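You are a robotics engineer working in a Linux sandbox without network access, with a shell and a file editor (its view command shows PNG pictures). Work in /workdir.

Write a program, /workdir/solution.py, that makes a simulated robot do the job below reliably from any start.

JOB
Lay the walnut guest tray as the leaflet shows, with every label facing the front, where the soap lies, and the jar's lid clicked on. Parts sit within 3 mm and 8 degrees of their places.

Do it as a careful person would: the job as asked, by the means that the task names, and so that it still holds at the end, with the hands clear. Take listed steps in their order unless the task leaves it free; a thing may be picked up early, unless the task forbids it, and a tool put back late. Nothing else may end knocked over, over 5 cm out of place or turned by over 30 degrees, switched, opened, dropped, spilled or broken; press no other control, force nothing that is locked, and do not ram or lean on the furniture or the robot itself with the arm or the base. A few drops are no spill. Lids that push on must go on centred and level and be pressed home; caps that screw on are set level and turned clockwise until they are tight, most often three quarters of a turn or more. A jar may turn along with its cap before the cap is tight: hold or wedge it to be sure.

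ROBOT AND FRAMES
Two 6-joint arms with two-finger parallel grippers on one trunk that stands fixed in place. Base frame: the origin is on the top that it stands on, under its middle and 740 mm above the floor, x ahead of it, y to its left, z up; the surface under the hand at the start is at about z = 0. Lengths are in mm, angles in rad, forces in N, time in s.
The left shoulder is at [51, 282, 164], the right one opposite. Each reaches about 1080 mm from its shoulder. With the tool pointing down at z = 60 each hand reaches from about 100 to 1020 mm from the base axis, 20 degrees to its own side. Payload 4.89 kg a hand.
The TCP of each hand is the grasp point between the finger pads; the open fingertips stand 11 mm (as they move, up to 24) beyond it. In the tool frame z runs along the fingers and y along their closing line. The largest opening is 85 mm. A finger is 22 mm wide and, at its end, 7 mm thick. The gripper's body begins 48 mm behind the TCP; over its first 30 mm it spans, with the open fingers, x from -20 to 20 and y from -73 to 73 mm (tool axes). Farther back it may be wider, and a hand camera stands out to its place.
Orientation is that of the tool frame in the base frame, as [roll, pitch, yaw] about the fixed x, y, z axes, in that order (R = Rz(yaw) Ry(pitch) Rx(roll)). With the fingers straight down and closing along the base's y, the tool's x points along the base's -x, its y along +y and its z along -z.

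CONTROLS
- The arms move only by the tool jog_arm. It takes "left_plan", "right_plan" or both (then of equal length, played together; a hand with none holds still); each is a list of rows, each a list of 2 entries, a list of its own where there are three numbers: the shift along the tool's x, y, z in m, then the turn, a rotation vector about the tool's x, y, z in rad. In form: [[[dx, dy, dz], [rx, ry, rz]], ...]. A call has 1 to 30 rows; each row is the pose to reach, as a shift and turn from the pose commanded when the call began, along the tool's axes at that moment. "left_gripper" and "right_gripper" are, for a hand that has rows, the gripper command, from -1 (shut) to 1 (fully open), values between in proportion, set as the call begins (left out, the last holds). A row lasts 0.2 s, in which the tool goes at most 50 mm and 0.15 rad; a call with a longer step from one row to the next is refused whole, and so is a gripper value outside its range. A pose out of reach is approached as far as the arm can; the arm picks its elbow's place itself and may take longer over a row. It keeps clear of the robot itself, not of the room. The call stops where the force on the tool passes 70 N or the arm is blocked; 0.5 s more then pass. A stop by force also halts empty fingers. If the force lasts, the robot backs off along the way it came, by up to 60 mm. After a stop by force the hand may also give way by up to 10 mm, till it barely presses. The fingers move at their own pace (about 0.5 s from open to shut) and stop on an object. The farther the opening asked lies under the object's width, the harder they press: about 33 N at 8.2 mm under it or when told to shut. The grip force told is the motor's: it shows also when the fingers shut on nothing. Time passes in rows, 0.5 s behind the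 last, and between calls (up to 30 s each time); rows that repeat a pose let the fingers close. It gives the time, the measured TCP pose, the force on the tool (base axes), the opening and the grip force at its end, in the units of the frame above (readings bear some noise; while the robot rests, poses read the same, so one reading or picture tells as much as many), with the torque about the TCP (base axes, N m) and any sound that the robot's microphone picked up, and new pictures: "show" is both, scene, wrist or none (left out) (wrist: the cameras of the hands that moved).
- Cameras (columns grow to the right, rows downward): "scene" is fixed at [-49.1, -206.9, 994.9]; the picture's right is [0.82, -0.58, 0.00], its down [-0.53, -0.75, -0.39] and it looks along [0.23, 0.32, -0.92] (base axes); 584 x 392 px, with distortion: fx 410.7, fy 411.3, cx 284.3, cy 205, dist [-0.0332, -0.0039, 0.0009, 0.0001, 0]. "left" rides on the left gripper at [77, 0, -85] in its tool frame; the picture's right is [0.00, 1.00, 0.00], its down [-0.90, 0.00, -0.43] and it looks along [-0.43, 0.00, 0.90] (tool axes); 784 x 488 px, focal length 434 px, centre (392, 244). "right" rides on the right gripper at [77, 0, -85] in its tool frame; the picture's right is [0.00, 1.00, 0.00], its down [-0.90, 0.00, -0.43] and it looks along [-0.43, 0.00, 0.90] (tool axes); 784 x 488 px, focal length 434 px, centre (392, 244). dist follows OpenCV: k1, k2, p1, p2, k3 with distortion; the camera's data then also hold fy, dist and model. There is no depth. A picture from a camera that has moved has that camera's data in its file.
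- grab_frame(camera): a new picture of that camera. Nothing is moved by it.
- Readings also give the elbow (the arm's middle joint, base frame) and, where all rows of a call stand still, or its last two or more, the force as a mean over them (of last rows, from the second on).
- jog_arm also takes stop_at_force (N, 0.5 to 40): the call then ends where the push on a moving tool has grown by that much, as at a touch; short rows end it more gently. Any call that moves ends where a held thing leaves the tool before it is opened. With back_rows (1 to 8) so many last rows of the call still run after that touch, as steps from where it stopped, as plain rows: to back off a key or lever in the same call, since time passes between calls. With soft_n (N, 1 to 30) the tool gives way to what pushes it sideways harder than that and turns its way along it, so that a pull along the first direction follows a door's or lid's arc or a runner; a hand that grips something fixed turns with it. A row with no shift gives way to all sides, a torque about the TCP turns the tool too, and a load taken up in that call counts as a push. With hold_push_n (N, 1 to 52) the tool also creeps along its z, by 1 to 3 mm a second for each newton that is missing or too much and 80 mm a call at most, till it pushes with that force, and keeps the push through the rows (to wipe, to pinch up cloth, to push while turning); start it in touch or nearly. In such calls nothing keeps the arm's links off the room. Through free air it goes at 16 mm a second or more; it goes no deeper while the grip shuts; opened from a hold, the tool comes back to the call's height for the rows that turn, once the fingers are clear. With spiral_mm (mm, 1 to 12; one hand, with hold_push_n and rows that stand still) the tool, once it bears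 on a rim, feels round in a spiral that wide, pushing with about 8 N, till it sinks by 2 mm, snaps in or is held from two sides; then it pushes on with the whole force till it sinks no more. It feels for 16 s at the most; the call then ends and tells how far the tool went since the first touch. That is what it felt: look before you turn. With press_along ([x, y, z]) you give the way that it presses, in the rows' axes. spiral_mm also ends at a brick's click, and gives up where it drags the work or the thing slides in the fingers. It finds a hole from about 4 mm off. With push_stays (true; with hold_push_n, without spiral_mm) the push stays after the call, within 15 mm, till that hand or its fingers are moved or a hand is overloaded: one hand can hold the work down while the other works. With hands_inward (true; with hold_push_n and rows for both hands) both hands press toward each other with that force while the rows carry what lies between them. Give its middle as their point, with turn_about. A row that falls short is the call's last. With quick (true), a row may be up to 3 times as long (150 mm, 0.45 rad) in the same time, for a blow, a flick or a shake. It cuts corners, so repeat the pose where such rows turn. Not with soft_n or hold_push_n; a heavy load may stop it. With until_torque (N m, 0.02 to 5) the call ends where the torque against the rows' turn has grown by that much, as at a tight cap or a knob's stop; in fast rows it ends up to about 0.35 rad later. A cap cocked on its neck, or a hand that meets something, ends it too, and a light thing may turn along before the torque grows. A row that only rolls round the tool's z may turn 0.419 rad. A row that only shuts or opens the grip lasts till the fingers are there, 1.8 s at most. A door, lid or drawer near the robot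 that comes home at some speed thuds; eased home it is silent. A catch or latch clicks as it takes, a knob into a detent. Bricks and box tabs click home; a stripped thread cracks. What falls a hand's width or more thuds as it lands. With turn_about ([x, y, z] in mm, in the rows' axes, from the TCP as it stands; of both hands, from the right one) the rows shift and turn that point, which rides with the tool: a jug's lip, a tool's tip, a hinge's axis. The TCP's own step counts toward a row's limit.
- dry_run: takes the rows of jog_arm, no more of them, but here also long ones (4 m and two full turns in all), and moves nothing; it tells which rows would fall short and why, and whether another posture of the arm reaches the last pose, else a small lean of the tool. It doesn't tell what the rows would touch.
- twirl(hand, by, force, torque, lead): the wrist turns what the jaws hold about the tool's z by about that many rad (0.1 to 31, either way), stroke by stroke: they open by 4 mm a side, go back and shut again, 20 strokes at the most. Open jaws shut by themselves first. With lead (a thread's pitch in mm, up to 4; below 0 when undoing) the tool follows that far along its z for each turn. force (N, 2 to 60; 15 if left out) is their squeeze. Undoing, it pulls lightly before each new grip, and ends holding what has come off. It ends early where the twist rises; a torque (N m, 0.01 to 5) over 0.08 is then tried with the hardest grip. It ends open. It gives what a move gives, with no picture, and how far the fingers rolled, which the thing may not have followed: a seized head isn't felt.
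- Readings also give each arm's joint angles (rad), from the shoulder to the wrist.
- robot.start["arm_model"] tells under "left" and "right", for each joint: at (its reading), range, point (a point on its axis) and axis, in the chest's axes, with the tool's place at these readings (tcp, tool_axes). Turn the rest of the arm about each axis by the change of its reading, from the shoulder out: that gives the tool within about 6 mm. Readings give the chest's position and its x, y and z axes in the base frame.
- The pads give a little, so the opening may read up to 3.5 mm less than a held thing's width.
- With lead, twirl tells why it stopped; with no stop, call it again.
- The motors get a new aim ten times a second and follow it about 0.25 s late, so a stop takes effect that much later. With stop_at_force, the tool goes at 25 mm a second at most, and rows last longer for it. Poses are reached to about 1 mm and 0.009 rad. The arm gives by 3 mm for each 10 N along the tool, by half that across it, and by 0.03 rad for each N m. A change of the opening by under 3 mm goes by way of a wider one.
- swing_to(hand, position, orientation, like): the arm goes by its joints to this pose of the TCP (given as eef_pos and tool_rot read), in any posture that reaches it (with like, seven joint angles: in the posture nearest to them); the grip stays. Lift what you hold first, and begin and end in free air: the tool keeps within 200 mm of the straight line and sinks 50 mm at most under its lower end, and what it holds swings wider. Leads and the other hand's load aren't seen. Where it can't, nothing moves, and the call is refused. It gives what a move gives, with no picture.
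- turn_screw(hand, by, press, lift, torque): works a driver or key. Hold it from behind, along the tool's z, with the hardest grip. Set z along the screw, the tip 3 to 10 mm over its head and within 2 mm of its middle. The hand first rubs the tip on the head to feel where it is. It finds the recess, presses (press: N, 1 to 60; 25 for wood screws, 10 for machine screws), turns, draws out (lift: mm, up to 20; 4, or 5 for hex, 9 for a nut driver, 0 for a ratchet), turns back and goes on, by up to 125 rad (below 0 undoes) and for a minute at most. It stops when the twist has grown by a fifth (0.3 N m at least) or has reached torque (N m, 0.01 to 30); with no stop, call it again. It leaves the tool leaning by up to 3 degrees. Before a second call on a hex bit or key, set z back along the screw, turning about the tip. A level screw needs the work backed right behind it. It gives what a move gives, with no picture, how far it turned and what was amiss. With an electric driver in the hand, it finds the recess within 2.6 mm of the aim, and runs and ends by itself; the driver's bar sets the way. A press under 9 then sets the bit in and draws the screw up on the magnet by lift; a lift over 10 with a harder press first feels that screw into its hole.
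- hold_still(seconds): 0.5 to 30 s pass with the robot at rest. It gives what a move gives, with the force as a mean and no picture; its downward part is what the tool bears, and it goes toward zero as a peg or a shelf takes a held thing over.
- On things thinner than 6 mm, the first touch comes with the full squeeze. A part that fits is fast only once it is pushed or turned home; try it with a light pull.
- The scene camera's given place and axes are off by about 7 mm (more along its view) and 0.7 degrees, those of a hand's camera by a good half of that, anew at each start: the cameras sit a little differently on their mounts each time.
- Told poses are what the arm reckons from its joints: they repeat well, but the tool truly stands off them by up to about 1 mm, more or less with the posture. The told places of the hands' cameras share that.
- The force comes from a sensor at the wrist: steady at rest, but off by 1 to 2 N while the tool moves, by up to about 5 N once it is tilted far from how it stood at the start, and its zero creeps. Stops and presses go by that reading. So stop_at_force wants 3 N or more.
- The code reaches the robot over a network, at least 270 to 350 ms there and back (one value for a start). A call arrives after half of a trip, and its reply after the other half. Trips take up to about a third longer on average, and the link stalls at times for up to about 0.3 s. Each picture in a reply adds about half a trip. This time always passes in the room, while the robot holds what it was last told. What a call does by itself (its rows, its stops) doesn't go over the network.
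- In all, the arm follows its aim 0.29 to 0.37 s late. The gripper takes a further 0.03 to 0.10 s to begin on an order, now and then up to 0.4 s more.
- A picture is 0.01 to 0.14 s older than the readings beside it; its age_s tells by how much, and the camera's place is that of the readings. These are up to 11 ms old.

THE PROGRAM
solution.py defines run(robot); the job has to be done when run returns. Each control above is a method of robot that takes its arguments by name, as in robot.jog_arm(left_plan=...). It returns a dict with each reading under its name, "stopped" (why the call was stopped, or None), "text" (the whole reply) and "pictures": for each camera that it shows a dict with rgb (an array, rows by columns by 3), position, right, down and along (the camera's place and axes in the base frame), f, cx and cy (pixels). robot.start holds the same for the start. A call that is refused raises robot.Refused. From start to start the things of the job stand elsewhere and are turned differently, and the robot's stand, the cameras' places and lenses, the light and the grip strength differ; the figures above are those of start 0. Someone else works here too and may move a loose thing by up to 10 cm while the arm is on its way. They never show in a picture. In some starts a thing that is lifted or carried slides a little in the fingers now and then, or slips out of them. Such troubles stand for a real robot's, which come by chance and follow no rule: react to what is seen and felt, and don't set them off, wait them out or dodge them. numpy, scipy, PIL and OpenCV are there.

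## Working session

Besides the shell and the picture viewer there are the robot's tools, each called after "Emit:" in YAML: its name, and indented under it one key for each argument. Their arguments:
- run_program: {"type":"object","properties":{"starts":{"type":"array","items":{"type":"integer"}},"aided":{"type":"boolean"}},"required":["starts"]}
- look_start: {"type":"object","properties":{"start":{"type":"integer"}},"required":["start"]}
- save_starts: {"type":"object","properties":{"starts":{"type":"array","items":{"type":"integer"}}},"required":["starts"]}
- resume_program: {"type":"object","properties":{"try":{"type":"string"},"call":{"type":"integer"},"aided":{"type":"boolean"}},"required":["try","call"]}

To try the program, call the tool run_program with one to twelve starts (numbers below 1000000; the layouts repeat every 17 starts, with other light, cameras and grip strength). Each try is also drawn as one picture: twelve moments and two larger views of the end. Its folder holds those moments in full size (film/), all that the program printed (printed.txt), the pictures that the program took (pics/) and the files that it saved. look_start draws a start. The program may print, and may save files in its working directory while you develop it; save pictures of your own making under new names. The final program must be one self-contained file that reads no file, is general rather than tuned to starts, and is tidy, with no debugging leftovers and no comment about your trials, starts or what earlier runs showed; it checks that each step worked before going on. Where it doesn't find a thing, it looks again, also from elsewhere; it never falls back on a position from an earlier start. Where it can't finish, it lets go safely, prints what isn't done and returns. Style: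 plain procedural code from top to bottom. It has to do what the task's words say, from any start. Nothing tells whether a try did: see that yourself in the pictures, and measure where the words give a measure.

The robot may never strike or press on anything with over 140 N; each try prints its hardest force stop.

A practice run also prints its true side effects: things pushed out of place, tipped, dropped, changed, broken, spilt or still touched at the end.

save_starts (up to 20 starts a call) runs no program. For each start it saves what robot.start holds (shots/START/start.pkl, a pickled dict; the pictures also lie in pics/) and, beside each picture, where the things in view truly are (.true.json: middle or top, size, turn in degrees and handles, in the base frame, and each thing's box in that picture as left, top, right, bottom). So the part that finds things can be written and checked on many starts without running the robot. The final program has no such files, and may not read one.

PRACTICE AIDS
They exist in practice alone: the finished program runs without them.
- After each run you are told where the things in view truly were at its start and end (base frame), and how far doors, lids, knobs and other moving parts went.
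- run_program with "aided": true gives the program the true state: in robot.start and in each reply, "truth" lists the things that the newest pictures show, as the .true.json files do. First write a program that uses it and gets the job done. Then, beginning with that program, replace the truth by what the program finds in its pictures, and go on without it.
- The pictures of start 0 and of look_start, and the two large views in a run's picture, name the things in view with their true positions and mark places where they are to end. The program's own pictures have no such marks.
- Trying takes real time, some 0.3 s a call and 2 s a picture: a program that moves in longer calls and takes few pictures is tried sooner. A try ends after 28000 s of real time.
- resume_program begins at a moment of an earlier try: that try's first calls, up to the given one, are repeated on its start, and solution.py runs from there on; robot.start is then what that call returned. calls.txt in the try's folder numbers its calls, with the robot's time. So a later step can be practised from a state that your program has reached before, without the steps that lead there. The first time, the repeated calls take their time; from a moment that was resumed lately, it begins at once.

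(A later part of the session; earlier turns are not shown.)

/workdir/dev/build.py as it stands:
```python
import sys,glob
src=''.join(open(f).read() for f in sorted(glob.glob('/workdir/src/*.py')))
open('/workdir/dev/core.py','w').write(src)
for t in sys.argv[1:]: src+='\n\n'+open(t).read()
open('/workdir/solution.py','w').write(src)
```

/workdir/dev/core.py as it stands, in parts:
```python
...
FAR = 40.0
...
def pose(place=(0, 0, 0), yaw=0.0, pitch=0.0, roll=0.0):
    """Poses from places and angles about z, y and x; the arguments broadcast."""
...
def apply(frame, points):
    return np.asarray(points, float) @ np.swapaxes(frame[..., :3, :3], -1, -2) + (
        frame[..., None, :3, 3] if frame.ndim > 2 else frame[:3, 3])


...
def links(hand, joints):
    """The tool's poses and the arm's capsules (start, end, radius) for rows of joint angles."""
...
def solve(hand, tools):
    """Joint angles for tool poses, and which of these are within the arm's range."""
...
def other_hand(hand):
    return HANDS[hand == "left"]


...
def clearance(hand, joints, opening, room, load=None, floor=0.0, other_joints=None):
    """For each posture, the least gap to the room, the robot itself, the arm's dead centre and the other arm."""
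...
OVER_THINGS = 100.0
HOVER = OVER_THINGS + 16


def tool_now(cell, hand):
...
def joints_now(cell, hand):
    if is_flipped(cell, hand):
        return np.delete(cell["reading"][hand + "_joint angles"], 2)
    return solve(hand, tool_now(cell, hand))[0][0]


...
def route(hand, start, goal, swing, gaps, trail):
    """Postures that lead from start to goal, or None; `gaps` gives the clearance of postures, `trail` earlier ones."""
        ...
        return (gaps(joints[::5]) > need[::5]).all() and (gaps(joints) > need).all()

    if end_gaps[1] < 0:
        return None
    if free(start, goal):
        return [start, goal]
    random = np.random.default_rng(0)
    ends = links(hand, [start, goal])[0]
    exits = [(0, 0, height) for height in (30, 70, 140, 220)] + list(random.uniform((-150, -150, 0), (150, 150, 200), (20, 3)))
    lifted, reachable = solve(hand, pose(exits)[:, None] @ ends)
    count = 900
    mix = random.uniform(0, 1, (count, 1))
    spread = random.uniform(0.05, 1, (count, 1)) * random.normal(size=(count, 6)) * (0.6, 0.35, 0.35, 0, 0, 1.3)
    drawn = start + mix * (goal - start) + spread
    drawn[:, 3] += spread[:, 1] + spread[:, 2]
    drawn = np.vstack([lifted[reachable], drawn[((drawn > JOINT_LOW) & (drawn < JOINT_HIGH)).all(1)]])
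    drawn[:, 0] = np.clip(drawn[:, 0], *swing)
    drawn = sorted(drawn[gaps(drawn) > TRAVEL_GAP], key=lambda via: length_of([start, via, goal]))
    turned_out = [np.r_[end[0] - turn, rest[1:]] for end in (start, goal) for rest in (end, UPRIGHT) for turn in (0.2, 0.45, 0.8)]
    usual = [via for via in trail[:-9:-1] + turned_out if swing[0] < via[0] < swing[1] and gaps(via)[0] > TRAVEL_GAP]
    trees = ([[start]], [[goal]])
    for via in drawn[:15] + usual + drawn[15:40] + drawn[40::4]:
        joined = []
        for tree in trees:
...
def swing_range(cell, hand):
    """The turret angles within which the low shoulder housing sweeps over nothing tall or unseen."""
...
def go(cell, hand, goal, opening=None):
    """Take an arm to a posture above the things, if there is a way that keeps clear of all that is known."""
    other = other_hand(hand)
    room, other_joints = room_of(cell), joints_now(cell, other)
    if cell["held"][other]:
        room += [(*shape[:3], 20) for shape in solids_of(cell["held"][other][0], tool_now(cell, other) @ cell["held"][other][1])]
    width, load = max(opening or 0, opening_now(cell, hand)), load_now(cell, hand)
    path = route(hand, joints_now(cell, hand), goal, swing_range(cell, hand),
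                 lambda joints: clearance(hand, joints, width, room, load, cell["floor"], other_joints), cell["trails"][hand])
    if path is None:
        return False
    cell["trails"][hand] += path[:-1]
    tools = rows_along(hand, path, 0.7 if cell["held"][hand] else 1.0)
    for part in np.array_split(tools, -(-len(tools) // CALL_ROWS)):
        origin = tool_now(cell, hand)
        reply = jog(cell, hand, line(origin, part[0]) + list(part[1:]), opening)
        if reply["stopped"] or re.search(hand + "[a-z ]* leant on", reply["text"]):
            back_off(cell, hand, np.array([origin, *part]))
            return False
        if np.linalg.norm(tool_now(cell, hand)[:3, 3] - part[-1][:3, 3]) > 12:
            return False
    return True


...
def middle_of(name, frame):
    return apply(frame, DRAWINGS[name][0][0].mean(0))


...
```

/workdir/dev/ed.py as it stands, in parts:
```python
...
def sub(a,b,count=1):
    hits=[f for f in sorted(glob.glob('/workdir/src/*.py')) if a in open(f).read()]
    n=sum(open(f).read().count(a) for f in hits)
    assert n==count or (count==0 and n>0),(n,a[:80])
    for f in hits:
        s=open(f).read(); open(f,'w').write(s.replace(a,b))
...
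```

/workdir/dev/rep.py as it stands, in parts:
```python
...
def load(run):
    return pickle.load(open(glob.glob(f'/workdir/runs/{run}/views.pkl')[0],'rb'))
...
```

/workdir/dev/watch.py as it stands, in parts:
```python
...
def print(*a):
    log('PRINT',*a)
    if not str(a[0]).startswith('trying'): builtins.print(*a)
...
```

Emit:
run_program:
  starts: [400,401,402,403,404,405,406,407,408,409,410,411]
  aided: false

```text
start 400: the program ran to its end; ended at 1040 s after 439 calls; force stops 0; side effects: none; picture: runs/039_start400/film.png
truly, at the start (base frame, mm): walnut guest tray middle [205.0, -193.0, 11.0], turned -10.0 degrees; body lotion bottle middle [380.0, 258.0, 41.0], turned 142.0 degrees; mouth rinse bottle middle [209.0, 215.0, 45.0], turned 166.0 degrees; dental kit carton middle [50.0, 173.0, 45.0], turned 112.0 degrees; shower cap carton middle [181.0, -38.0, 31.0], turned -117.0 degrees; wrapped face soap middle [136.0, 282.0, 19.0], turned -92.0 degrees; cotton pad jar middle [134.0, 177.0, 27.0], turned -92.0 degrees; bamboo jar lid middle [140.0, 103.0, 13.0], turned 94.0 degrees; guest tray leaflet middle [509.0, -53.0, 133.0], turned -89.0 degrees
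truly, at the end (base frame, mm): walnut guest tray middle [205.0, -193.0, 11.0], turned -10.0 degrees; body lotion bottle middle [113.0, -145.0, 47.0], turned -9.0 degrees; mouth rinse bottle middle [167.0, -155.0, 47.0], turned -10.0 degrees; dental kit carton middle [231.0, -166.0, 51.0], turned -10.0 degrees; shower cap carton middle [299.0, -179.0, 37.0], turned -10.0 degrees; wrapped face soap middle [254.0, -233.0, 21.0], turned -10.0 degrees; cotton pad jar middle [130.0, -208.0, 29.0], turned -141.0 degrees; bamboo jar lid middle [130.0, -208.0, 54.0], turned 145.0 degrees
trying again: the lotion has slid too far in the fingers
trying again: the soap slipped out of the fingers
The guest tray is laid.

start 401: the program ran to its end; ended at 870 s after 369 calls; force stops 0; side effects: none; picture: runs/039_start401/film.png
truly, at the start (base frame, mm): walnut guest tray middle [128.0, -107.0, 11.0], turned -89.0 degrees; body lotion bottle middle [28.0, 127.0, 41.0], turned -35.0 degrees; mouth rinse bottle middle [356.0, 88.0, 41.0], turned 143.0 degrees; dental kit carton middle [-37.0, 108.0, 45.0], turned 49.0 degrees; shower cap carton middle [283.0, -123.0, 31.0], turned 89.0 degrees; wrapped face soap middle [124.0, 285.0, 19.0], turned -90.0 degrees; cotton pad jar middle [109.0, 198.0, 27.0], turned 153.0 degrees; bamboo jar lid middle [126.0, 90.0, 13.0], turned -90.0 degrees; guest tray leaflet middle [497.0, -125.0, 133.0], turned -91.0 degrees
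truly, at the end (base frame, mm): walnut guest tray middle [128.0, -106.0, 11.0], turned -89.0 degrees; body lotion bottle middle [157.0, -6.0, 47.0], turned -89.0 degrees; mouth rinse bottle middle [159.0, -60.0, 47.0], turned -89.0 degrees; dental kit carton middle [160.0, -125.0, 51.0], turned -89.0 degrees; shower cap carton middle [161.0, -194.0, 37.0], turned -89.0 degrees; wrapped face soap middle [98.0, -161.0, 21.0], turned -89.0 degrees; cotton pad jar middle [99.0, -36.0, 29.0], turned -41.0 degrees; bamboo jar lid middle [99.0, -36.0, 54.0], turned -55.0 degrees
trying again: the rinse slipped out of the fingers
The guest tray is laid.

start 402: the program ran to its end; ended at 757 s after 342 calls; force stops 0; side effects: none; picture: runs/039_start402/film.png
truly, at the start (base frame, mm): walnut guest tray middle [150.0, -143.0, 11.0], turned -85.0 degrees; body lotion bottle middle [87.0, 98.0, 41.0], turned -6.0 degrees; mouth rinse bottle middle [258.0, -30.0, 41.0], turned 164.0 degrees; dental kit carton middle [-7.0, 298.0, 45.0], turned 38.0 degrees; shower cap carton middle [272.0, 370.0, 31.0], turned 31.0 degrees; wrapped face soap middle [212.0, 243.0, 19.0], turned -88.0 degrees; cotton pad jar middle [217.0, 145.0, 27.0], turned -173.0 degrees; bamboo jar lid middle [212.0, 71.0, 13.0], turned 37.0 degrees; guest tray leaflet middle [478.0, -62.0, 133.0], turned -81.0 degrees
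truly, at the end (base frame, mm): walnut guest tray middle [150.0, -143.0, 11.0], turned -85.0 degrees; body lotion bottle middle [172.0, -42.0, 47.0], turned -85.0 degrees; mouth rinse bottle middle [177.0, -96.0, 47.0], turned -85.0 degrees; dental kit carton middle [183.0, -160.0, 51.0], turned -85.0 degrees; shower cap carton middle [188.0, -231.0, 37.0], turned -85.0 degrees; wrapped face soap middle [124.0, -200.0, 21.0], turned -85.0 degrees; cotton pad jar middle [116.0, -74.0, 29.0], turned 148.0 degrees; bamboo jar lid middle [116.0, -74.0, 55.0], turned -27.0 degrees
trying again: the soap has been moved
The guest tray is laid.

start 403: the program ran to its end; ended at 1302 s after 526 calls; force stops 0; side effects: none; picture: runs/039_start403/film.png
truly, at the start (base frame, mm): walnut guest tray middle [168.0, 119.0, 11.0], turned 84.0 degrees; body lotion bottle middle [90.0, -117.0, 45.0], turned 2.0 degrees; mouth rinse bottle middle [43.0, 164.0, 41.0], turned -16.0 degrees; dental kit carton middle [334.0, -273.0, 45.0], turned -83.0 degrees; shower cap carton middle [-3.0, -211.0, 31.0], turned 0.0 degrees; wrapped face soap middle [176.0, -285.0, 19.0], turned 90.0 degrees; cotton pad jar middle [155.0, -177.0, 27.0], turned 87.0 degrees; bamboo jar lid middle [174.0, -90.0, 13.0], turned 90.0 degrees
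truly, at the end (base frame, mm): walnut guest tray middle [167.0, 117.0, 11.0], turned 84.0 degrees; body lotion bottle middle [125.0, 23.0, 47.0], turned 84.0 degrees; mouth rinse bottle middle [131.0, 75.0, 47.0], turned 84.0 degrees; dental kit carton middle [139.0, 140.0, 51.0], turned 84.0 degrees; shower cap carton middle [146.0, 209.0, 37.0], turned 84.0 degrees; wrapped face soap middle [203.0, 168.0, 21.0], turned 84.0 degrees; cotton pad jar middle [187.0, 44.0, 29.0], turned 163.0 degrees; bamboo jar lid middle [187.0, 44.0, 54.0], turned 68.0 degrees
trying again: the lotion has been moved
trying again: the soap has been moved
trying again: the soap slipped out of the fingers
trying again: the soap slipped out of the fingers
The guest tray is laid.

start 404: the program ran to its end; ended at 750 s after 340 calls; force stops 0; side effects: none; picture: runs/039_start404/film.png
truly, at the start (base frame, mm): walnut guest tray middle [108.0, -180.0, 11.0], turned -85.0 degrees; body lotion bottle middle [309.0, 302.0, 41.0], turned 177.0 degrees; mouth rinse bottle middle [385.0, 114.0, 41.0], turned -121.0 degrees; dental kit carton middle [15.0, 116.0, 45.0], turned 156.0 degrees; shower cap carton middle [221.0, -136.0, 31.0], turned 107.0 degrees; wrapped face soap middle [124.0, 235.0, 19.0], turned -90.0 degrees; cotton pad jar middle [134.0, 119.0, 27.0], turned -10.0 degrees; bamboo jar lid middle [126.0, 40.0, 13.0], turned -90.0 degrees; guest tray leaflet middle [421.0, -149.0, 133.0], turned -94.0 degrees
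truly, at the end (base frame, mm): walnut guest tray middle [106.0, -178.0, 11.0], turned -84.0 degrees; body lotion bottle middle [127.0, -77.0, 47.0], turned -84.0 degrees; mouth rinse bottle middle [133.0, -130.0, 47.0], turned -84.0 degrees; dental kit carton middle [139.0, -194.0, 51.0], turned -85.0 degrees; shower cap carton middle [146.0, -264.0, 37.0], turned -84.0 degrees; wrapped face soap middle [82.0, -235.0, 21.0], turned -84.0 degrees; cotton pad jar middle [70.0, -109.0, 29.0], turned -47.0 degrees; bamboo jar lid middle [70.0, -109.0, 54.0], turned 22.0 degrees
The guest tray is laid.

start 405: the program ran to its end; ended at 881 s after 374 calls; force stops 0; side effects: none; picture: runs/039_start405/film.png
truly, at the start (base frame, mm): walnut guest tray middle [150.0, -167.0, 11.0], turned -85.0 degrees; body lotion bottle middle [175.0, 234.0, 45.0], turned -160.0 degrees; mouth rinse bottle middle [273.0, 395.0, 41.0], turned 5.0 degrees; dental kit carton middle [306.0, 160.0, 45.0], turned -152.0 degrees; shower cap carton middle [36.0, 116.0, 31.0], turned 1.0 degrees; wrapped face soap middle [124.0, 269.0, 19.0], turned -88.0 degrees; cotton pad jar middle [126.0, 149.0, 27.0], turned 110.0 degrees; bamboo jar lid middle [116.0, 66.0, 13.0], turned -17.0 degrees; guest tray leaflet middle [390.0, -93.0, 133.0], turned -92.0 degrees; white supply tray middle [164.0, 176.0, 7.0], turned -88.0 degrees
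truly, at the end (base frame, mm): walnut guest tray middle [151.0, -168.0, 11.0], turned -85.0 degrees; body lotion bottle middle [173.0, -67.0, 47.0], turned -85.0 degrees; mouth rinse bottle middle [178.0, -120.0, 47.0], turned -85.0 degrees; dental kit carton middle [184.0, -185.0, 51.0], turned -85.0 degrees; shower cap carton middle [190.0, -255.0, 37.0], turned -85.0 degrees; wrapped face soap middle [125.0, -224.0, 21.0], turned -85.0 degrees; cotton pad jar middle [116.0, -100.0, 29.0], turned 99.0 degrees; bamboo jar lid middle [116.0, -100.0, 54.0], turned 171.0 degrees
The guest tray is laid.

start 406: the program ran to its end; ended at 849 s after 373 calls; force stops 0; side effects: none; picture: runs/039_start406/film.png
truly, at the start (base frame, mm): walnut guest tray middle [153.0, -187.0, 11.0], turned 77.0 degrees; body lotion bottle middle [-26.0, 114.0, 41.0], turned -140.0 degrees; mouth rinse bottle middle [197.0, 150.0, 45.0], turned 83.0 degrees; dental kit carton middle [307.0, 119.0, 45.0], turned -58.0 degrees; shower cap carton middle [385.0, 231.0, 31.0], turned 154.0 degrees; wrapped face soap middle [137.0, 294.0, 19.0], turned -126.0 degrees; cotton pad jar middle [122.0, 175.0, 27.0], turned -89.0 degrees; bamboo jar lid middle [124.0, 85.0, 13.0], turned -89.0 degrees; guest tray leaflet middle [493.0, -49.0, 133.0], turned -95.0 degrees
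truly, at the end (base frame, mm): walnut guest tray middle [152.0, -187.0, 11.0], turned 76.0 degrees; body lotion bottle middle [99.0, -275.0, 47.0], turned 76.0 degrees; mouth rinse bottle middle [112.0, -223.0, 47.0], turned 76.0 degrees; dental kit carton middle [127.0, -159.0, 51.0], turned 76.0 degrees; shower cap carton middle [144.0, -92.0, 37.0], turned 76.0 degrees; wrapped face soap middle [195.0, -141.0, 21.0], turned 76.0 degrees; cotton pad jar middle [162.0, -263.0, 29.0], turned 16.0 degrees; bamboo jar lid middle [162.0, -263.0, 55.0], turned -68.0 degrees
trying again: the jar slipped out of the fingers
The guest tray is laid.

start 407: the program ran to its end; ended at 995 s after 404 calls; force stops 0; side effects: gt bonnet on the floor; picture: runs/039_start407/film.png
truly, at the start (base frame, mm): walnut guest tray middle [143.0, -154.0, 11.0], turned -92.0 degrees; body lotion bottle middle [371.0, 245.0, 41.0], turned 159.0 degrees; mouth rinse bottle middle [268.0, -123.0, 41.0], turned 121.0 degrees; dental kit carton middle [-34.0, 232.0, 45.0], turned 128.0 degrees; shower cap carton middle [215.0, 378.0, 31.0], turned -135.0 degrees; wrapped face soap middle [124.0, 285.0, 19.0], turned -90.0 degrees; cotton pad jar middle [138.0, 196.0, 27.0], turned 68.0 degrees; bamboo jar lid middle [143.0, 113.0, 13.0], turned 111.0 degrees; guest tray leaflet middle [447.0, -118.0, 133.0], turned -79.0 degrees; white supply tray middle [160.0, 190.0, 7.0], turned -90.0 degrees
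truly, at the end (base frame, mm): walnut guest tray middle [144.0, -153.0, 11.0], turned -92.0 degrees; body lotion bottle middle [178.0, -56.0, 47.0], turned -92.0 degrees; mouth rinse bottle middle [176.0, -109.0, 47.0], turned -92.0 degrees; dental kit carton middle [175.0, -175.0, 51.0], turned -92.0 degrees; shower cap carton middle [-535.0, 14.0, -719.0], turned 154.0 degrees; wrapped face soap middle [112.0, -207.0, 21.0], turned -92.0 degrees; cotton pad jar middle [119.0, -82.0, 29.0], turned 59.0 degrees; bamboo jar lid middle [119.0, -82.0, 54.0], turned 137.0 degrees
trying again: the shower cap slipped out of the fingers
Not done: the shower cap is not in its place

start 408: the program ran to its end; ended at 1015 s after 418 calls; force stops 0; side effects: none; picture: runs/039_start408/film.png
truly, at the start (base frame, mm): walnut guest tray middle [152.0, -144.0, 11.0], turned -83.0 degrees; body lotion bottle middle [300.0, 330.0, 41.0], turned 166.0 degrees; mouth rinse bottle middle [315.0, -14.0, 41.0], turned -77.0 degrees; dental kit carton middle [-41.0, 235.0, 45.0], turned -16.0 degrees; shower cap carton middle [285.0, 152.0, 31.0], turned -109.0 degrees; wrapped face soap middle [124.0, 285.0, 19.0], turned -90.0 degrees; cotton pad jar middle [126.0, 180.0, 27.0], turned -90.0 degrees; bamboo jar lid middle [127.0, 74.0, 13.0], turned 79.0 degrees; guest tray leaflet middle [481.0, 20.0, 133.0], turned -92.0 degrees; white supply tray middle [160.0, 190.0, 7.0], turned -90.0 degrees
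truly, at the end (base frame, mm): walnut guest tray middle [153.0, -142.0, 11.0], turned -82.0 degrees; body lotion bottle middle [171.0, -41.0, 47.0], turned -83.0 degrees; mouth rinse bottle middle [177.0, -93.0, 47.0], turned -82.0 degrees; dental kit carton middle [186.0, -157.0, 51.0], turned -82.0 degrees; shower cap carton middle [195.0, -228.0, 37.0], turned -83.0 degrees; wrapped face soap middle [129.0, -201.0, 21.0], turned -83.0 degrees; cotton pad jar middle [116.0, -76.0, 29.0], turned 92.0 degrees; bamboo jar lid middle [116.0, -76.0, 54.0], turned -48.0 degrees
trying again: the soap slipped out of the fingers
trying again: the lid has been moved
The guest tray is laid.

start 409: the program ran to its end; ended at 841 s after 376 calls; force stops 0; side effects: none; picture: runs/039_start409/film.png
truly, at the start (base frame, mm): walnut guest tray middle [132.0, -162.0, 11.0], turned -82.0 degrees; body lotion bottle middle [33.0, 263.0, 41.0], turned 6.0 degrees; mouth rinse bottle middle [293.0, -40.0, 41.0], turned -67.0 degrees; dental kit carton middle [317.0, 41.0, 45.0], turned 129.0 degrees; shower cap carton middle [288.0, 116.0, 31.0], turned 26.0 degrees; cotton pad jar middle [126.0, 180.0, 27.0], turned -90.0 degrees; bamboo jar lid middle [126.0, 90.0, 13.0], turned -90.0 degrees; guest tray leaflet middle [486.0, 30.0, 133.0], turned -92.0 degrees
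truly, at the end (base frame, mm): walnut guest tray middle [133.0, -162.0, 11.0], turned -82.0 degrees; body lotion bottle middle [149.0, -60.0, 47.0], turned -82.0 degrees; mouth rinse bottle middle [157.0, -114.0, 47.0], turned -81.0 degrees; dental kit carton middle [166.0, -179.0, 51.0], turned -82.0 degrees; shower cap carton middle [176.0, -247.0, 37.0], turned -82.0 degrees; wrapped face soap middle [110.0, -221.0, 21.0], turned -82.0 degrees; cotton pad jar middle [96.0, -95.0, 29.0], turned 83.0 degrees; bamboo jar lid middle [96.0, -95.0, 54.0], turned -70.0 degrees
trying again: the lid has been moved
The guest tray is laid.

start 410: the program ran to its end; ended at 836 s after 369 calls; force stops 0; side effects: none; picture: runs/039_start410/film.png
truly, at the start (base frame, mm): walnut guest tray middle [191.0, -200.0, 11.0], turned -93.0 degrees; body lotion bottle middle [288.0, 246.0, 41.0], turned 55.0 degrees; mouth rinse bottle middle [212.0, 77.0, 45.0], turned -12.0 degrees; dental kit carton middle [379.0, 384.0, 45.0], turned -52.0 degrees; shower cap carton middle [126.0, 7.0, 31.0], turned 164.0 degrees; wrapped face soap middle [153.0, 267.0, 19.0], turned -102.0 degrees; cotton pad jar middle [134.0, 164.0, 27.0], turned -102.0 degrees; bamboo jar lid middle [101.0, 93.0, 13.0], turned -151.0 degrees; guest tray leaflet middle [491.0, -28.0, 133.0], turned -88.0 degrees
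truly, at the end (base frame, mm): walnut guest tray middle [192.0, -201.0, 11.0], turned -93.0 degrees; body lotion bottle middle [229.0, -104.0, 47.0], turned -92.0 degrees; mouth rinse bottle middle [226.0, -158.0, 47.0], turned -92.0 degrees; dental kit carton middle [222.0, -223.0, 51.0], turned -93.0 degrees; shower cap carton middle [219.0, -292.0, 37.0], turned -93.0 degrees; wrapped face soap middle [159.0, -255.0, 21.0], turned -93.0 degrees; cotton pad jar middle [168.0, -129.0, 29.0], turned -110.0 degrees; bamboo jar lid middle [168.0, -129.0, 54.0], turned 46.0 degrees
The guest tray is laid.

start 411: the program ran to its end; ended at 867 s after 381 calls; force stops 0; side effects: none; picture: runs/039_start411/film.png
truly, at the start (base frame, mm): walnut guest tray middle [167.0, -161.0, 11.0], turned -92.0 degrees; body lotion bottle middle [-20.0, 264.0, 41.0], turned -84.0 degrees; mouth rinse bottle middle [369.0, 212.0, 41.0], turned 126.0 degrees; shower cap carton middle [330.0, 334.0, 31.0], turned -89.0 degrees; wrapped face soap middle [141.0, 260.0, 19.0], turned -107.0 degrees; cotton pad jar middle [125.0, 176.0, 27.0], turned -90.0 degrees; bamboo jar lid middle [126.0, 86.0, 13.0], turned -90.0 degrees; guest tray leaflet middle [408.0, -105.0, 133.0], turned -107.0 degrees
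truly, at the end (base frame, mm): walnut guest tray middle [167.0, -161.0, 11.0], turned -92.0 degrees; body lotion bottle middle [202.0, -65.0, 47.0], turned -92.0 degrees; mouth rinse bottle middle [200.0, -118.0, 47.0], turned -92.0 degrees; dental kit carton middle [197.0, -182.0, 51.0], turned -92.0 degrees; shower cap carton middle [195.0, -253.0, 37.0], turned -92.0 degrees; wrapped face soap middle [133.0, -215.0, 21.0], turned -93.0 degrees; cotton pad jar middle [143.0, -89.0, 29.0], turned 73.0 degrees; bamboo jar lid middle [143.0, -89.0, 54.0], turned -126.0 degrees
The guest tray is laid.
```

View /workdir/runs/039_start407/film.png

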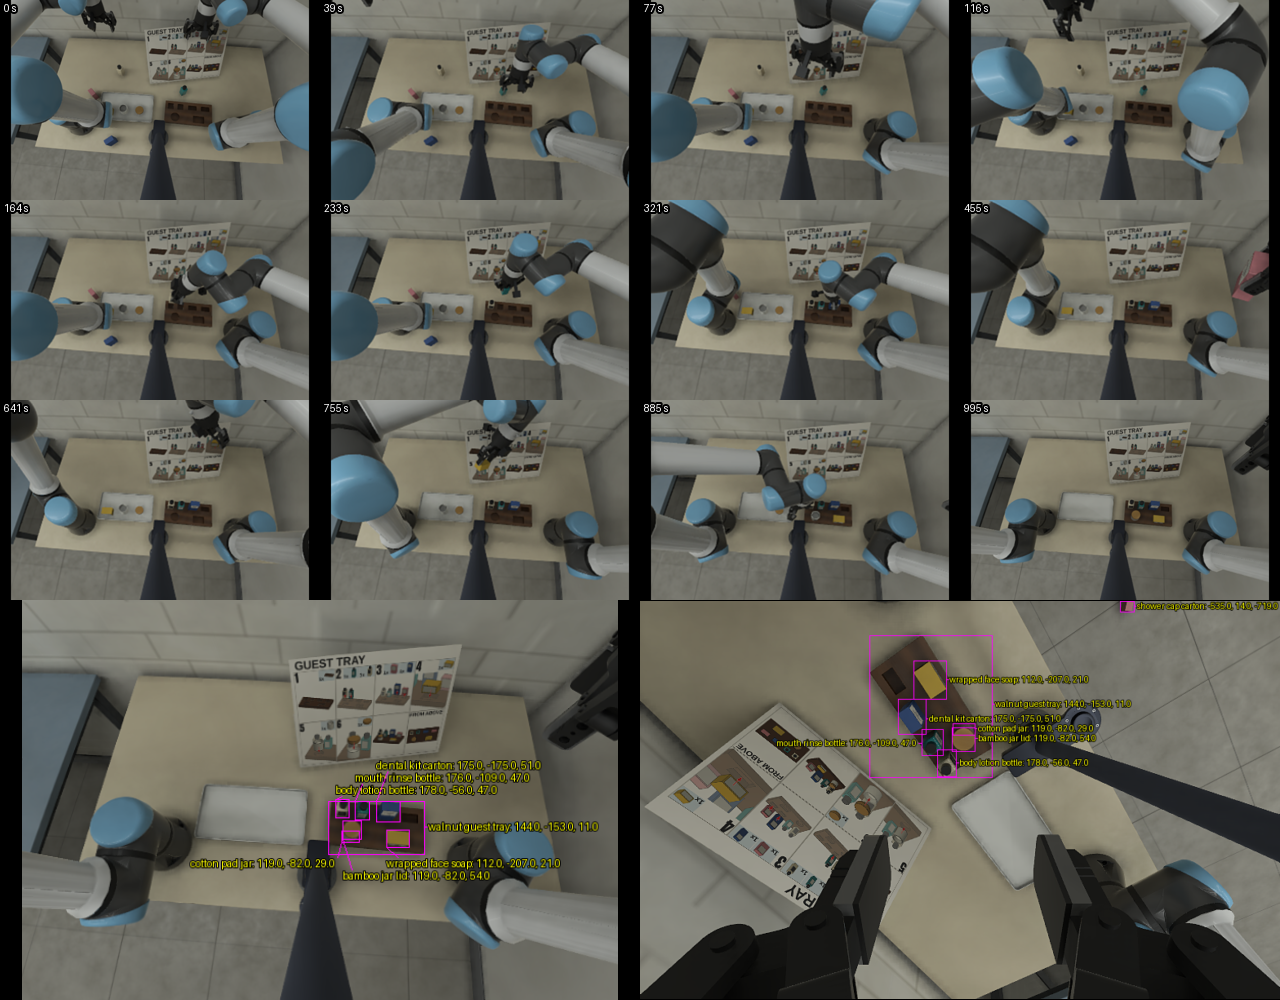

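```bash
cd /workdir; ls runs/039_start407 runs/039_start407/film; ls runs/039_start407/pics | wc -l; ls runs/039_start407/pics | grep png | tr '\n' ' '; cat runs/039_start407/printed.txt
```

```text
runs/039_start407:
calls.txt
film
film.png
pics
printed.txt
solution.py

runs/039_start407/film:
00_0s.png
01_39s.png
02_77s.png
03_116s.png
04_164s.png
05_233s.png
06_321s.png
07_455s.png
08_641s.png
09_755s.png
10_885s.png
11_995s.png
172
000_left.png 000_right.png 000_scene.png 006_scene.png 010_left.png 015_right.png 019_right.png 025_right.png 029_right.png 035_right.png 041_scene.png 047_left.png 054_right.png 059_right.png 064_right.png 069_right.png 073_right.png 085_right.png 088_right.png 099_right.png 103_right.png 106_right.png 110_right.png 113_right.png 126_right.png 130_right.png 140_right.png 145_right.png 148_right.png 151_right.png 155_right.png 167_right.png 171_right.png 180_right.png 187_left.png 192_left.png 195_left.png 199_left.png 206_right.png 209_right.png 212_right.png 216_right.png 234_right.png 238_right.png 242_left.png 248_left.png 251_left.png 254_left.png 257_left.png 265_right.png 270_right.png 274_right.png 277_right.png 280_right.png 284_right.png 288_right.png 291_right.png 295_right.png 300_right.png 303_right.png 307_right.png 310_right.png 321_right.png 327_right.png 334_left.png 337_left.png 349_left.png 352_left.png 363_left.png 369_right.png 373_right.png 376_right.png 379_right.png 390_right.png 393_right.png 402_right.png 407_left.png 410_left.png 413_left.png 416_left.png 426_left.png 430_left.png 439_left.png 448_left.png 451_left.png 455_left.png trying again: the shower cap slipped out of the fingers
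Not done: the shower cap is not in its place
```

```bash
cd /workdir; sed -n 203,240p runs/039_start407/calls.txt | tr '\n' ';'; echo; for n in 209_right 212_right 216_right 234_right; do python -c "
import json; d=json.load(open('runs/039_start407/pics/$n.json')); print('$n', d.get('position'), d.get('along'))"; done; cat dev/sim.py
```

```text
203 508.4 s jog_arm;204 511.8 s jog_arm;205 513.2 s hold_still;206 513.6 s grab_frame;207 519.6 s jog_arm;208 521.0 s hold_still;209 521.4 s grab_frame;210 526.1 s jog_arm;211 527.5 s hold_still;212 527.8 s grab_frame;213 531.9 s jog_arm;214 533.3 s hold_still;215 533.7 s grab_frame;216 540.0 s jog_arm;217 544.5 s jog_arm;218 549.0 s jog_arm;219 552.9 s jog_arm;220 556.2 s jog_arm;221 557.6 s hold_still;222 558.0 s grab_frame;223 563.7 s jog_arm;224 567.6 s jog_arm;225 569.0 s hold_still;226 569.4 s grab_frame;227 576.2 s jog_arm;228 580.9 s jog_arm;229 582.3 s hold_still;230 582.7 s grab_frame;231 589.0 s jog_arm;232 590.3 s hold_still;233 590.7 s grab_frame;234 596.1 s jog_arm;235 597.5 s hold_still;236 597.9 s grab_frame;237 601.4 s jog_arm;238 602.8 s hold_still;239 603.1 s grab_frame;240 607.9 s jog_arm;
209_right [294.9, 445.4, 225.0] [-0.3341, -0.2774, -0.9008]
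212_right [288.0, 306.1, 224.4] [-0.4816, 0.4845, -0.7303]
216_right [288.1, 306.1, 155.7] [-0.4794, 0.4736, -0.7389]
234_right [61.7, -39.0, 497.8] [0.0615, 0.5459, -0.8356]
"""Kinematic stand-in for the robot: tests searching and planning without pictures."""
import os,sys,pickle,time,traceback,builtins
os.environ['OMP_NUM_THREADS']='1';os.environ['OPENBLAS_NUM_THREADS']='1'
sys.path.insert(0,'/workdir/dev')
import core as C
from core import *
np.set_printoptions(suppress=True,precision=2,linewidth=170)
L=pickle.load(open('/workdir/tmp/layouts.pkl','rb'))
def layout(s):
    T={n:pose(p[:3],np.radians(p[3])) for n,p in L[s%17].items()}
    st=pickle.load(open(f'/workdir/shots/{s%17}/start.pkl','rb'))
    q={h:np.delete(st[h+'_joint angles'],2) for h in HANDS}
    if s<1000: return T,q,st
    r=np.random.default_rng(s); flip=-1 if s%17==12 else 1
    loose=['rinse','dental kit','shower cap','lotion']
    for n in loose: T.pop(n)
    for n in ('tray','leaflet'): 
        for _ in range(50):
            f=pose(np.r_[r.normal(size=2)*12,0])@T[n]@pose(yaw=r.normal()*.08)
            c=apply(f,ring(128,61,0,5)) if n=='tray' else apply(f,[(-210,-96,5),(210,-96,5),(0,-96,5)])
            if distance(c,[x for m in T if m!=n and m in('tray','leaflet','supply') for x in solids_of(m,T[m])]+MAST+PEDESTALS['left']+PEDESTALS['right']).min()>8: T[n]=f; break
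    for n in ('soap','jar','lid'):
        f=pose(np.r_[r.normal(size=2)*8,0])@T[n]@pose(yaw=r.uniform(-3.2,3.2)*(r.random()<.5))
        if distance(apply(f,hull_points(n)+(0,0,1)),[x for m in T if m!=n for x in solids_of(m,T[m])]).min()>.5: T[n]=f
    for n in loose:
        while True:
            p=np.array([r.uniform(-55,385),r.uniform(-140,400)*flip,0.]); 
            if flip<0: p[0]=min(p[0],340)
            local=apply(inverse(T['supply']),p); on=(np.abs(local[:2])<(150,80)).all(); p[2]=4*on
            f=pose(p,r.uniform(-3.2,3.2)); pts=apply(f,hull_points(n)+(0,0,1))
            near=lambda names,d: distance(pts,[x for m in names if m in T for x in solids_of(m,T[m])],80).min()<d
            if near(PARTS,25) or near(['tray'],20) or near(['supply'],.5 if on else 8) or near(['leaflet'],35): continue
            if distance(pts,MAST+PEDESTALS['left']+PEDESTALS['right']).min()<35: continue
            if min(distance(apply(pose(SHOULDER,yaw=q[h][0]),[(0,138,0)])*MIRROR[h][:3],solids_of(n,f),200).min() for h in HANDS)<92: continue
            T[n]=f; break
    return T,q,st
class Refused(Exception): pass
class Robot:
    Refused=Refused
    def __init__(s,T,q,st):
        s.T=T; s.tool={h:links(h,q[h])[0][0] for h in HANDS}; s.w=dict.fromkeys(HANDS,85.); s.held=dict.fromkeys(HANDS); s.n=0; s.clock=0; s.views=0; s.worst=99; s.notes=[]; s.order=[]
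        s.scene={**st['pictures']['scene'],'rgb':np.zeros((392,584,3),np.uint8)}; s.t0=time.process_time(); s.hook=None
        s.start=s.reply()|{'pictures':{'scene':s.scene}}
    def reply(s,stopped=None,text=''):
        s.n+=1
        if s.n>1200 or time.process_time()-s.t0>200: raise RuntimeError('cap')
        o=dict(stopped=stopped,text=text,clock=s.clock+time.process_time()-s.t0)
        for h in HANDS:
            o[h+'_eef_pos']=s.tool[h][:3,3].tolist(); o[h+'_tool_rot']=Rotation.from_matrix(s.tool[h][:3,:3]).as_euler('xyz').tolist(); o[h+'_gripper_width']=s.w[h]
            o[h+'_contact_force']=[0,0,0]; o[h+'_joint angles']=np.insert(solve(h,s.tool[h])[0][0],2,0).tolist()
        return o
    def hold_still(s,seconds): s.clock+=seconds; return s.reply()
    def grab_frame(s,camera):
        s.views+=1
        if camera=='scene': return s.reply()|{'pictures':{'scene':s.scene}}
        c=s.tool[camera]@MOUNT
        return s.reply()|{'pictures':{camera:dict(rgb=np.zeros((488,784,3),np.uint8),right=c[:3,0],down=c[:3,1],along=c[:3,2],position=c[:3,3],f=434,cx=392,cy=244)}}
    def floor(s,n,f):
        m=middle_of(n,f)
        if n=='lid' and np.linalg.norm(m[:2]-s.T['jar'][:2,3])<5: return s.T['jar'][2,3]+39
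        if (np.abs(apply(inverse(s.T['tray']),m)[:2])<(128,61)).all(): return 6
        return 4*(np.abs(apply(inverse(s.T['supply']),m)[:2])<(150,80)).all()
    def jog_arm(s,**k):
        h='left' if 'left_plan' in k else 'right'; o=s.tool[h]; text=''; stopped=None
        if h+'_gripper' in k:
            w=(k[h+'_gripper']+1)*42.5
            if s.held[h] and w>s.w[h]:
                n=s.held[h][0]; s.held[h]=None
                if s.floor(n,s.T[n])>5: s.order.append(n)
            if not s.held[h]:
                for n in PARTS:
                    if distance(apply(o,[(0,0,tip_reach(min(w+9,85))-4)]),solids_of(n,s.T[n])).min()<0:
                        ih=inverse(o)@s.T[n]; width=2*PARTS[n]['blocks'][0][int(abs(ih[1,1])>.7)]
                        if w<width and s.w[h]>width: s.held[h]=(n,ih); w=width-1
            s.w[h]=w
        rows=np.array([o@nudge(np.r_[np.multiply(a,1000),b]) for a,b in k[h+'_plan']]); s.clock+=.2*len(rows)+.9
        st=inverse(np.concatenate([o[None],rows[:-1]]))@rows
        if np.linalg.norm(st[:,:3,3],axis=1).max()>50 or Rotation.from_matrix(st[:,:3,:3]).magnitude().max()>.15: s.notes.append('REFUSED %s %s %s'%(np.linalg.norm(st[:,:3,3],axis=1).round(),Rotation.from_matrix(st[:,:3,:3]).magnitude().round(2),[f.name for f in traceback.extract_stack()][-6:])); raise Refused('row')
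        J,ok=solve(h,rows)
        if not ok.all() and not ((J>JOINT_LOW-.07)&(J<JOINT_HIGH+.07)).all(): s.notes.append('limit')
        room=[x for n,f in s.T.items() if not(s.held[h] and s.held[h][0]==n) for x in solids_of(n,f)]
        if 'stop_at_force' not in k and 'hold_push_n' not in k:
            g=clearance(h,J,s.w[h],room,None,0,solve(other_hand(h),s.tool[other_hand(h)])[0][0]).min()
            if g<-3 and len(rows)>5:
                who=[n for n,f in s.T.items() if not(s.held[h] and s.held[h][0]==n) and clearance(h,J,s.w[h],solids_of(n,f)).min()<min(-3,clearance(h,J,s.w[h],[]).min())]
                s.notes.append(f'gap{g:.0f} {h} {who} known {[n in s.cell["poses"] for n in who]} call {s.n} in {[f.name for f in traceback.extract_stack() if f.name in("survey","search","stand_upright","examine","calibrate","take","carry","confirm","rise","recover")]}')
        if 'hold_push_n' in k: text='heard: snap'*('spiral_mm' not in k)
        for t in rows:
            if s.held[h]:
                n,ih=s.held[h]; f=t@ih; low=apply(f,hull_points(n))[:,2].min()-s.floor(n,f)
                if low<-.5 and 'stop_at_force' in k: t=raised(t,-low); stopped='touch'
                s.T[n]=t@ih
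            s.tool[h]=t
            if stopped: break
        if s.hook: text,stopped=s.hook(s,h,k) or (text,stopped)
        return s.reply(stopped,text)
def patch(R):
    def true_hiders(n): return [x for m,f in R.T.items() if m!=n for x in solids_of(m,f)]
    def share(view,n,f,hid):
        p,o,_=outline(view,n,f,40)
        return in_sight(view,p+o,hid).mean() if len(p) else 0
    def near(n,f): return np.linalg.norm(middle_of(n,f)-middle_of(n,R.T[n]))
    def sighting(view,n):
        seen=share(view,n,R.T[n],true_hiders(n)); return dict(frame=R.T[n],fitted=R.T[n],seen=seen,merit=1,shown=seen>.45,missing=False,tracked=False)
    def refine(cell,view,n,f,depths,reach):
        return sighting(view,n) if near(n,f)<reach+3 else dict(frame=f,fitted=f,seen=1,merit=0,shown=False,missing=True,tracked=False)
    def find(cell,view,n,depths):
        if n in PARTS and view['camera']=='scene' and n in('lotion','soap'): return None
        if n in PARTS and view['camera']!='scene' and np.linalg.norm(camera_of(view)[:3,3]-R.T[n][:3,3])>700: return None
        if R.T[n][2,2]<.9 and n not in cell['fallen']: return None
        x=sighting(view,n); return x if x['shown'] else None
    def label_evidence(cell,views,n,f):
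        w=sum(label_in_sight(cell,v,n,f)[1] for v in views); return (1 if f[:3,1]@R.T[n][:3,1]>.9 else -1)*w/max(w,.8)
    def follow_held(cell,view,h): view['shown'][cell['held'][h][0]]={}
    C.prepare=lambda c,v:None; C.depth_picture=lambda v,s:0; C.refine=refine; C.find=find; C.label_evidence=label_evidence; C.follow_held=follow_held
    C.fit=lambda views,n,f,*a,**k: R.T[n] if near(n,f)<8 and n not in('jar','lid') else f
    C.judge=lambda view,n,f,hid:(share(view,n,f,hid),)+((1,1) if near(n,f)<3 else (0,0))
    C.solve_mount=lambda cell,views:(np.eye(4),R.T['tray'],np.zeros(len(views)))
    C.calibrate_on_fingers=lambda cell,view:cell['errors'].update({view['camera']:ON_FINGERS})
    C.print=lambda *a:R.notes.append(' '.join(map(str,a)).replace('trying again: ',''))
_nc=C.new_cell; _plan=C.plan_move; _clear=C.plan_clearing
def one(s,verbose=False,hook=None):
    R=Robot(*layout(s)); R.hook=hook; patch(R); plans=[]
    def plan(cell,n,*a,**k):
        t=time.process_time(); p=_plan(cell,n,*a,**k); t=time.process_time()-t
        plans.append(n[:2]+':'+('NONE' if p is None else f"{p['hand'][0]}{p['cost']:.1f}{'s' if 'spot' in p else ''}")+(f'({t:.0f}s)' if t>5 else '')); return p
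    C.plan_move=plan
    def nc(r): R.cell=_nc(r); return R.cell
    C.new_cell=nc
    def clear(cell,n):
        t=time.process_time(); p=_clear(cell,n); plans.append('CLEAR:'+(p['name'][:2] if p else 'NONE')+f'({time.process_time()-t:.0f}s)'); return p
    C.plan_clearing=clear
    try: C.run(R)
    except Exception as e: R.notes.append(traceback.format_exc()[-600:] if str(e)!='cap' else 'CAP')
    import itertools
    sq=lambda l:[k+(f'*{n}' if n>1 else '') for k,g in itertools.groupby(l) for n in [len(list(g))]]
    o=[n for i,n in enumerate(R.order) if n not in R.order[:i]]
    return f"{s} {'ok' if o==list(PARTS) else 'ORDER '+''.join(n[:2] for n in R.order)} calls {R.n} views {R.views} cpu {time.process_time()-R.t0:.0f} "+' '.join(sq(plans))[:200]+' | '+'; '.join(sq([n for n in R.notes if 'is laid' not in n]))[:600]
if __name__=='__main__':
    from multiprocessing import Pool
    for r in Pool(2).imap_unordered(one,eval(sys.argv[1])): builtins.print(r,flush=True)
```

```bash
cd /workdir; python - <<'E'
import re
s=open('dev/sim.py').read()
if 'carries' not in s:
    s=s.replace("s.notes=[]; s.order=[]","s.notes=[]; s.order=[]; s.carries=[]")
    s=s.replace("s.held[h]=(n,ih); w=width-1","s.held[h]=(n,ih); w=width-1; s.carries.append([n,h,[],set()])")
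    s=s.replace("                s.T[n]=t@ih\n","                s.T[n]=t@ih; s.carries[-1][2].append(middle_of(n,s.T[n]))\n")
    s=s.replace("        if s.hook:","        if s.held[other_hand(h)]: s.carries[-1][3].add('other')\n        if s.held[h] and any(f.name=='stand_upright' for f in traceback.extract_stack()): s.carries[-1][3].add('UP')\n        if s.hook:")
    s=s.replace("    o=[n for i,n in enumerate(R.order)","""    pickle.dump(R.carries,open(f'/workdir/tmp/carry_{s}.pkl','wb'))
    for n,h,p,tags in R.carries:
        p=np.array(p)
        if len(p) and (p[:,2].max()>260 or p[:,0].min()<-80 or tags): R.notes.append(f"{n[:2]}/{h[0]} z{p[:,2].max():.0f} x{p[:,0].min():.0f}..{p[:,0].max():.0f} y{np.abs(p[:,1]).max():.0f} {','.join(tags)}")
    o=[n for i,n in enumerate(R.order)""")
    open('dev/sim.py','w').write(s)
E
timeout 570 python dev/sim.py "[16,15,14,13,12,11,10,9,8,7,6,5,4,3,2,1,0]" 2>&1 | cut -c1-420
```

```text
15 ok calls 283 views 68 cpu 47 lo:l2.0s*2 lo:l0.9 ri:l0.8*2 de:l0.8*2 sh:r0.8*2 so:r1.4*2 ja:l0.9*2 li:l1.6*2 | lo/l z154 x101..315 y276 other
16 ok calls 336 views 73 cpu 55 lo:r1.0*2 ri:r0.8*2 de:r1.7*2 sh:r2.3s*2 sh:l1.2 so:r2.4s*2 so:l1.2 ja:r0.8*2 li:l1.6*2 | sh/r z631 x-30..215 y378 UP,other; sh/l z594 x-30..171 y249 
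14 ok calls 296 views 69 cpu 49 lo:r0.8*2 ri:r0.8*2 de:l1.1*2 sh:l0.8*2 so:r2.3s*2 so:l1.2 ja:r0.8*2 li:r2.3*2 | 
13 ok calls 304 views 69 cpu 47 lo:r0.8*2 ri:l1.1*2 de:l0.9*2 sh:l0.9*2 so:r2.2s*2 so:l1.2 ja:r0.8*2 li:l1.6*2 | de/l z590 x-37..141 y269 ; sh/l z150 x147..221 y267 other; so/l z164 x82..346 y237 other
12 ok calls 268 views 64 cpu 40 lo:l0.8*2 ri:r0.9*2 de:r0.8*2 sh:l1.0*2 so:l1.3*2 ja:l0.8*2 li:l1.6*2 | 
11 ok calls 270 views 64 cpu 41 lo:r0.8*2 ri:r0.8*2 de:r1.4*2 sh:l1.0*2 so:l1.3*2 ja:r0.8*2 li:l2.1*2 | 
10 ok calls 299 views 68 cpu 50 lo:l0.9*2 ri:l0.8*2 de:l0.9*2 sh:l0.8*2 so:r2.4s*2 so:l1.2 ja:r0.9*2 li:r1.6*2 | 
9 ok calls 309 views 70 cpu 50 lo:l0.8*2 ri:r0.8*2 de:r0.8*2 sh:r0.8*2 so:r2.3s*2 so:l1.2 ja:l0.9*2 li:r1.6*2 | ja/l z184 x130..185 y208 other
8 ok calls 294 views 70 cpu 63 lo:l0.8*2 ri:l0.8*2 de:l0.8*2 sh:l0.8*2 so:r2.3s*2 so:l1.2 ja:r0.8*2 li:l1.6*2 | 
7 ok calls 308 views 69 cpu 63 lo:r1.0*2 ri:r1.5*2 de:r2.3*2 sh:l0.8*2 so:r2.3s*2 so:l1.2 ja:r0.8*2 li:l1.6*2 | 
6 ok calls 307 views 69 cpu 69 lo:r0.9*2 ri:l0.8*2 de:l0.8*2 sh:r0.8*2 so:r2.3s*2 so:l1.2 ja:r0.8*2 li:l1.6*2 | li/l z170 x100..138 y152 other
4 ok calls 294 views 69 cpu 67 lo:r0.8*2 ri:l0.8*2 de:l0.8*2 sh:l0.8*2 so:r2.2s*2 so:l1.2 ja:r0.8*2 li:l1.6*2 | so/l z133 x115..285 y236 other
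5 ok calls 388 views 89 cpu 193 lo:l0.8*2 ri:l3.6s*2 ri:r0.8 de:l0.8*2 sh:l0.8*2 so:r1.5*2 ja:r0.8*2 li:r3.5(10s)*2 li:l3.5(10s) li:l3.5(11s)*2 li:r3.5(10s) li:l3.5(10s)*2 li:r3.6(10s)*2 li:r3.6(9s) li:l3.5(10s) | the fingers did not close on the lid*5
2 ok calls 294 views 68 cpu 59 lo:r0.8*2 ri:r0.8*2 de:l0.8*2 sh:l0.8*2 so:r2.2s*2 so:l1.2 ja:r0.8*2 li:l1.6*2 | de/l z621 x221..424 y384 ; so/l z624 x20..398 y335 
```

View /workdir/runs/039_start407/film/07_455s.png

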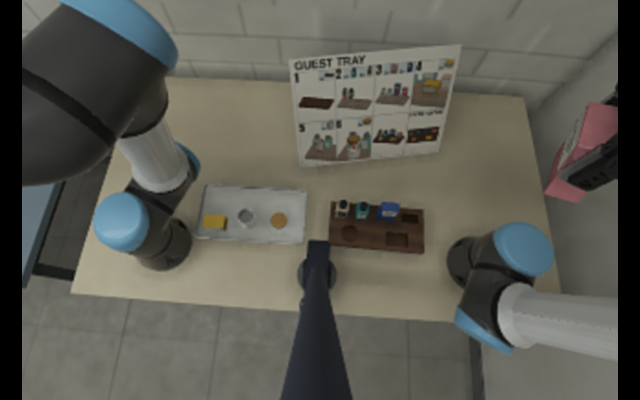

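```bash
cd /workdir; cat dev/ed.py; python - <<'E'
import sys; sys.path.insert(0,'dev')
from ed import *
sub("""HOVER = OVER_THINGS + 16
""","""HOVER = OVER_THINGS + 16
CARRY_HEIGHTS = (200.0, 330.0, np.inf)
""")
sub("""    exits = [(0, 0, height) for height in (30, 70, 140, 220)] + list(random.uniform((-150, -150, 0), (150, 150, 200), (20, 3)))
    lifted, reachable = solve(hand, pose(exits)[:, None] @ ends)
    count = 900
    mix = random.uniform(0, 1, (count, 1))
""","""    exits = [(0, 0, height) for height in (30, 70, 140, 220)] + list(random.uniform((-150, -150, 0), (150, 150, 200), (20, 3)))
    count = 900
    mix = random.uniform(0, 1, (count, 1))
    level = links(hand, start + np.clip(2 * mix[::3] - 0.5, 0, 1) * (goal - start))[0]
    level[:, :3, 3] = ends[0, :3, 3] + mix[1::3] * (ends[1] - ends[0])[:3, 3] + random.uniform(
        (-150, -150, 0), (200, 150, 50), (len(level), 3))
    lifted, reachable = solve(hand, np.vstack([*(pose(exits)[:, None] @ ends), level]))
""")
sub("""    path = route(hand, joints_now(cell, hand), goal, swing_range(cell, hand),
                 lambda joints: clearance(hand, joints, width, room, load, cell["floor"], other_joints), cell["trails"][hand])
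    if path is None:
        return False
""","""
    def gaps(joints):
        headroom = FAR if load is None else ceiling - apply(links(hand, joints)[0], load)[..., 2].min(1)
        return np.minimum(clearance(hand, joints, width, room, load, cell["floor"], other_joints), headroom)

    for ceiling in (np.inf,) if load is None else CARRY_HEIGHTS:
        path = route(hand, joints_now(cell, hand), goal, swing_range(cell, hand), gaps, cell["trails"][hand])
        if path:
            break
    else:
        return False
""")
sub('''"""Take an arm to a posture above the things, if there is a way that keeps clear of all that is known."""''',
    '''"""Take an arm to a posture above the things, if a way keeps clear of all that is known; a load is kept low."""''')
E
python dev/build.py; timeout 570 python dev/sim.py "[16,13,2,1,0,3]" 2>&1 | cut -c1-420
```

```text
import glob
def sub(a,b,count=1):
    hits=[f for f in sorted(glob.glob('/workdir/src/*.py')) if a in open(f).read()]
    n=sum(open(f).read().count(a) for f in hits)
    assert n==count or (count==0 and n>0),(n,a[:80])
    for f in hits:
        s=open(f).read(); open(f,'w').write(s.replace(a,b))
def func(name,text):
    """replace a whole top-level function"""
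    import re
    for f in sorted(glob.glob('/workdir/src/*.py')):
        s=open(f).read(); m=re.search(r'^def %s\(.*?(?=\n\n\n\S|\n*\Z)'%name,s,re.S|re.M)
        if m:
            if text.strip(): s=s[:m.start()]+text.strip('\n')+s[m.end():]
            else: s=s[:m.start()].rstrip('\n')+s[m.end():]
            open(f,'w').write(s); return
    raise KeyError(name)
13 ok calls 302 views 69 cpu 64 lo:r0.8*2 ri:l1.1*2 de:l0.9*2 sh:l0.9*2 so:r2.2s*2 so:l1.2 ja:r0.8*2 li:l1.6*2 | sh/l z150 x147..221 y267 other; so/l z164 x82..346 y237 other
16 ok calls 333 views 73 cpu 70 lo:r1.0*2 ri:r0.8*2 de:r1.7*2 sh:r2.3s*2 sh:l1.2 so:r2.4s*2 so:l1.2 ja:r0.8*2 li:l1.6*2 | gap-23 right [] known [] call 175 in ['carry']; sh/r z631 x-30..215 y378 other,UP
2 ok calls 293 views 68 cpu 59 lo:r0.8*2 ri:r0.8*2 de:l0.8*2 sh:l0.8*2 so:r2.2s*2 so:l1.2 ja:r0.8*2 li:l1.6*2 | 
1 ok calls 304 views 71 cpu 64 lo:r0.9*2 ri:r0.8*2 de:l0.8*2 sh:l0.8*2 so:r2.4s*2 so:l1.2 ja:r0.8*2 li:r1.6*2 | so/l z134 x109..285 y221 other
0 ok calls 305 views 68 cpu 61 lo:r0.8*2 ri:r0.8*2 de:r0.9*2 sh:l0.8*2 so:r2.4s*2 so:l1.2 ja:r0.8*2 li:l1.6*2 | so/l z134 x128..285 y203 other
3 ORDER  calls 118 views 23 cpu 201 lo:NONE CLEAR:de(1s) lo:r5.3 lo:r5.5*4 | the lotion does not show clearly*4; CAP
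```

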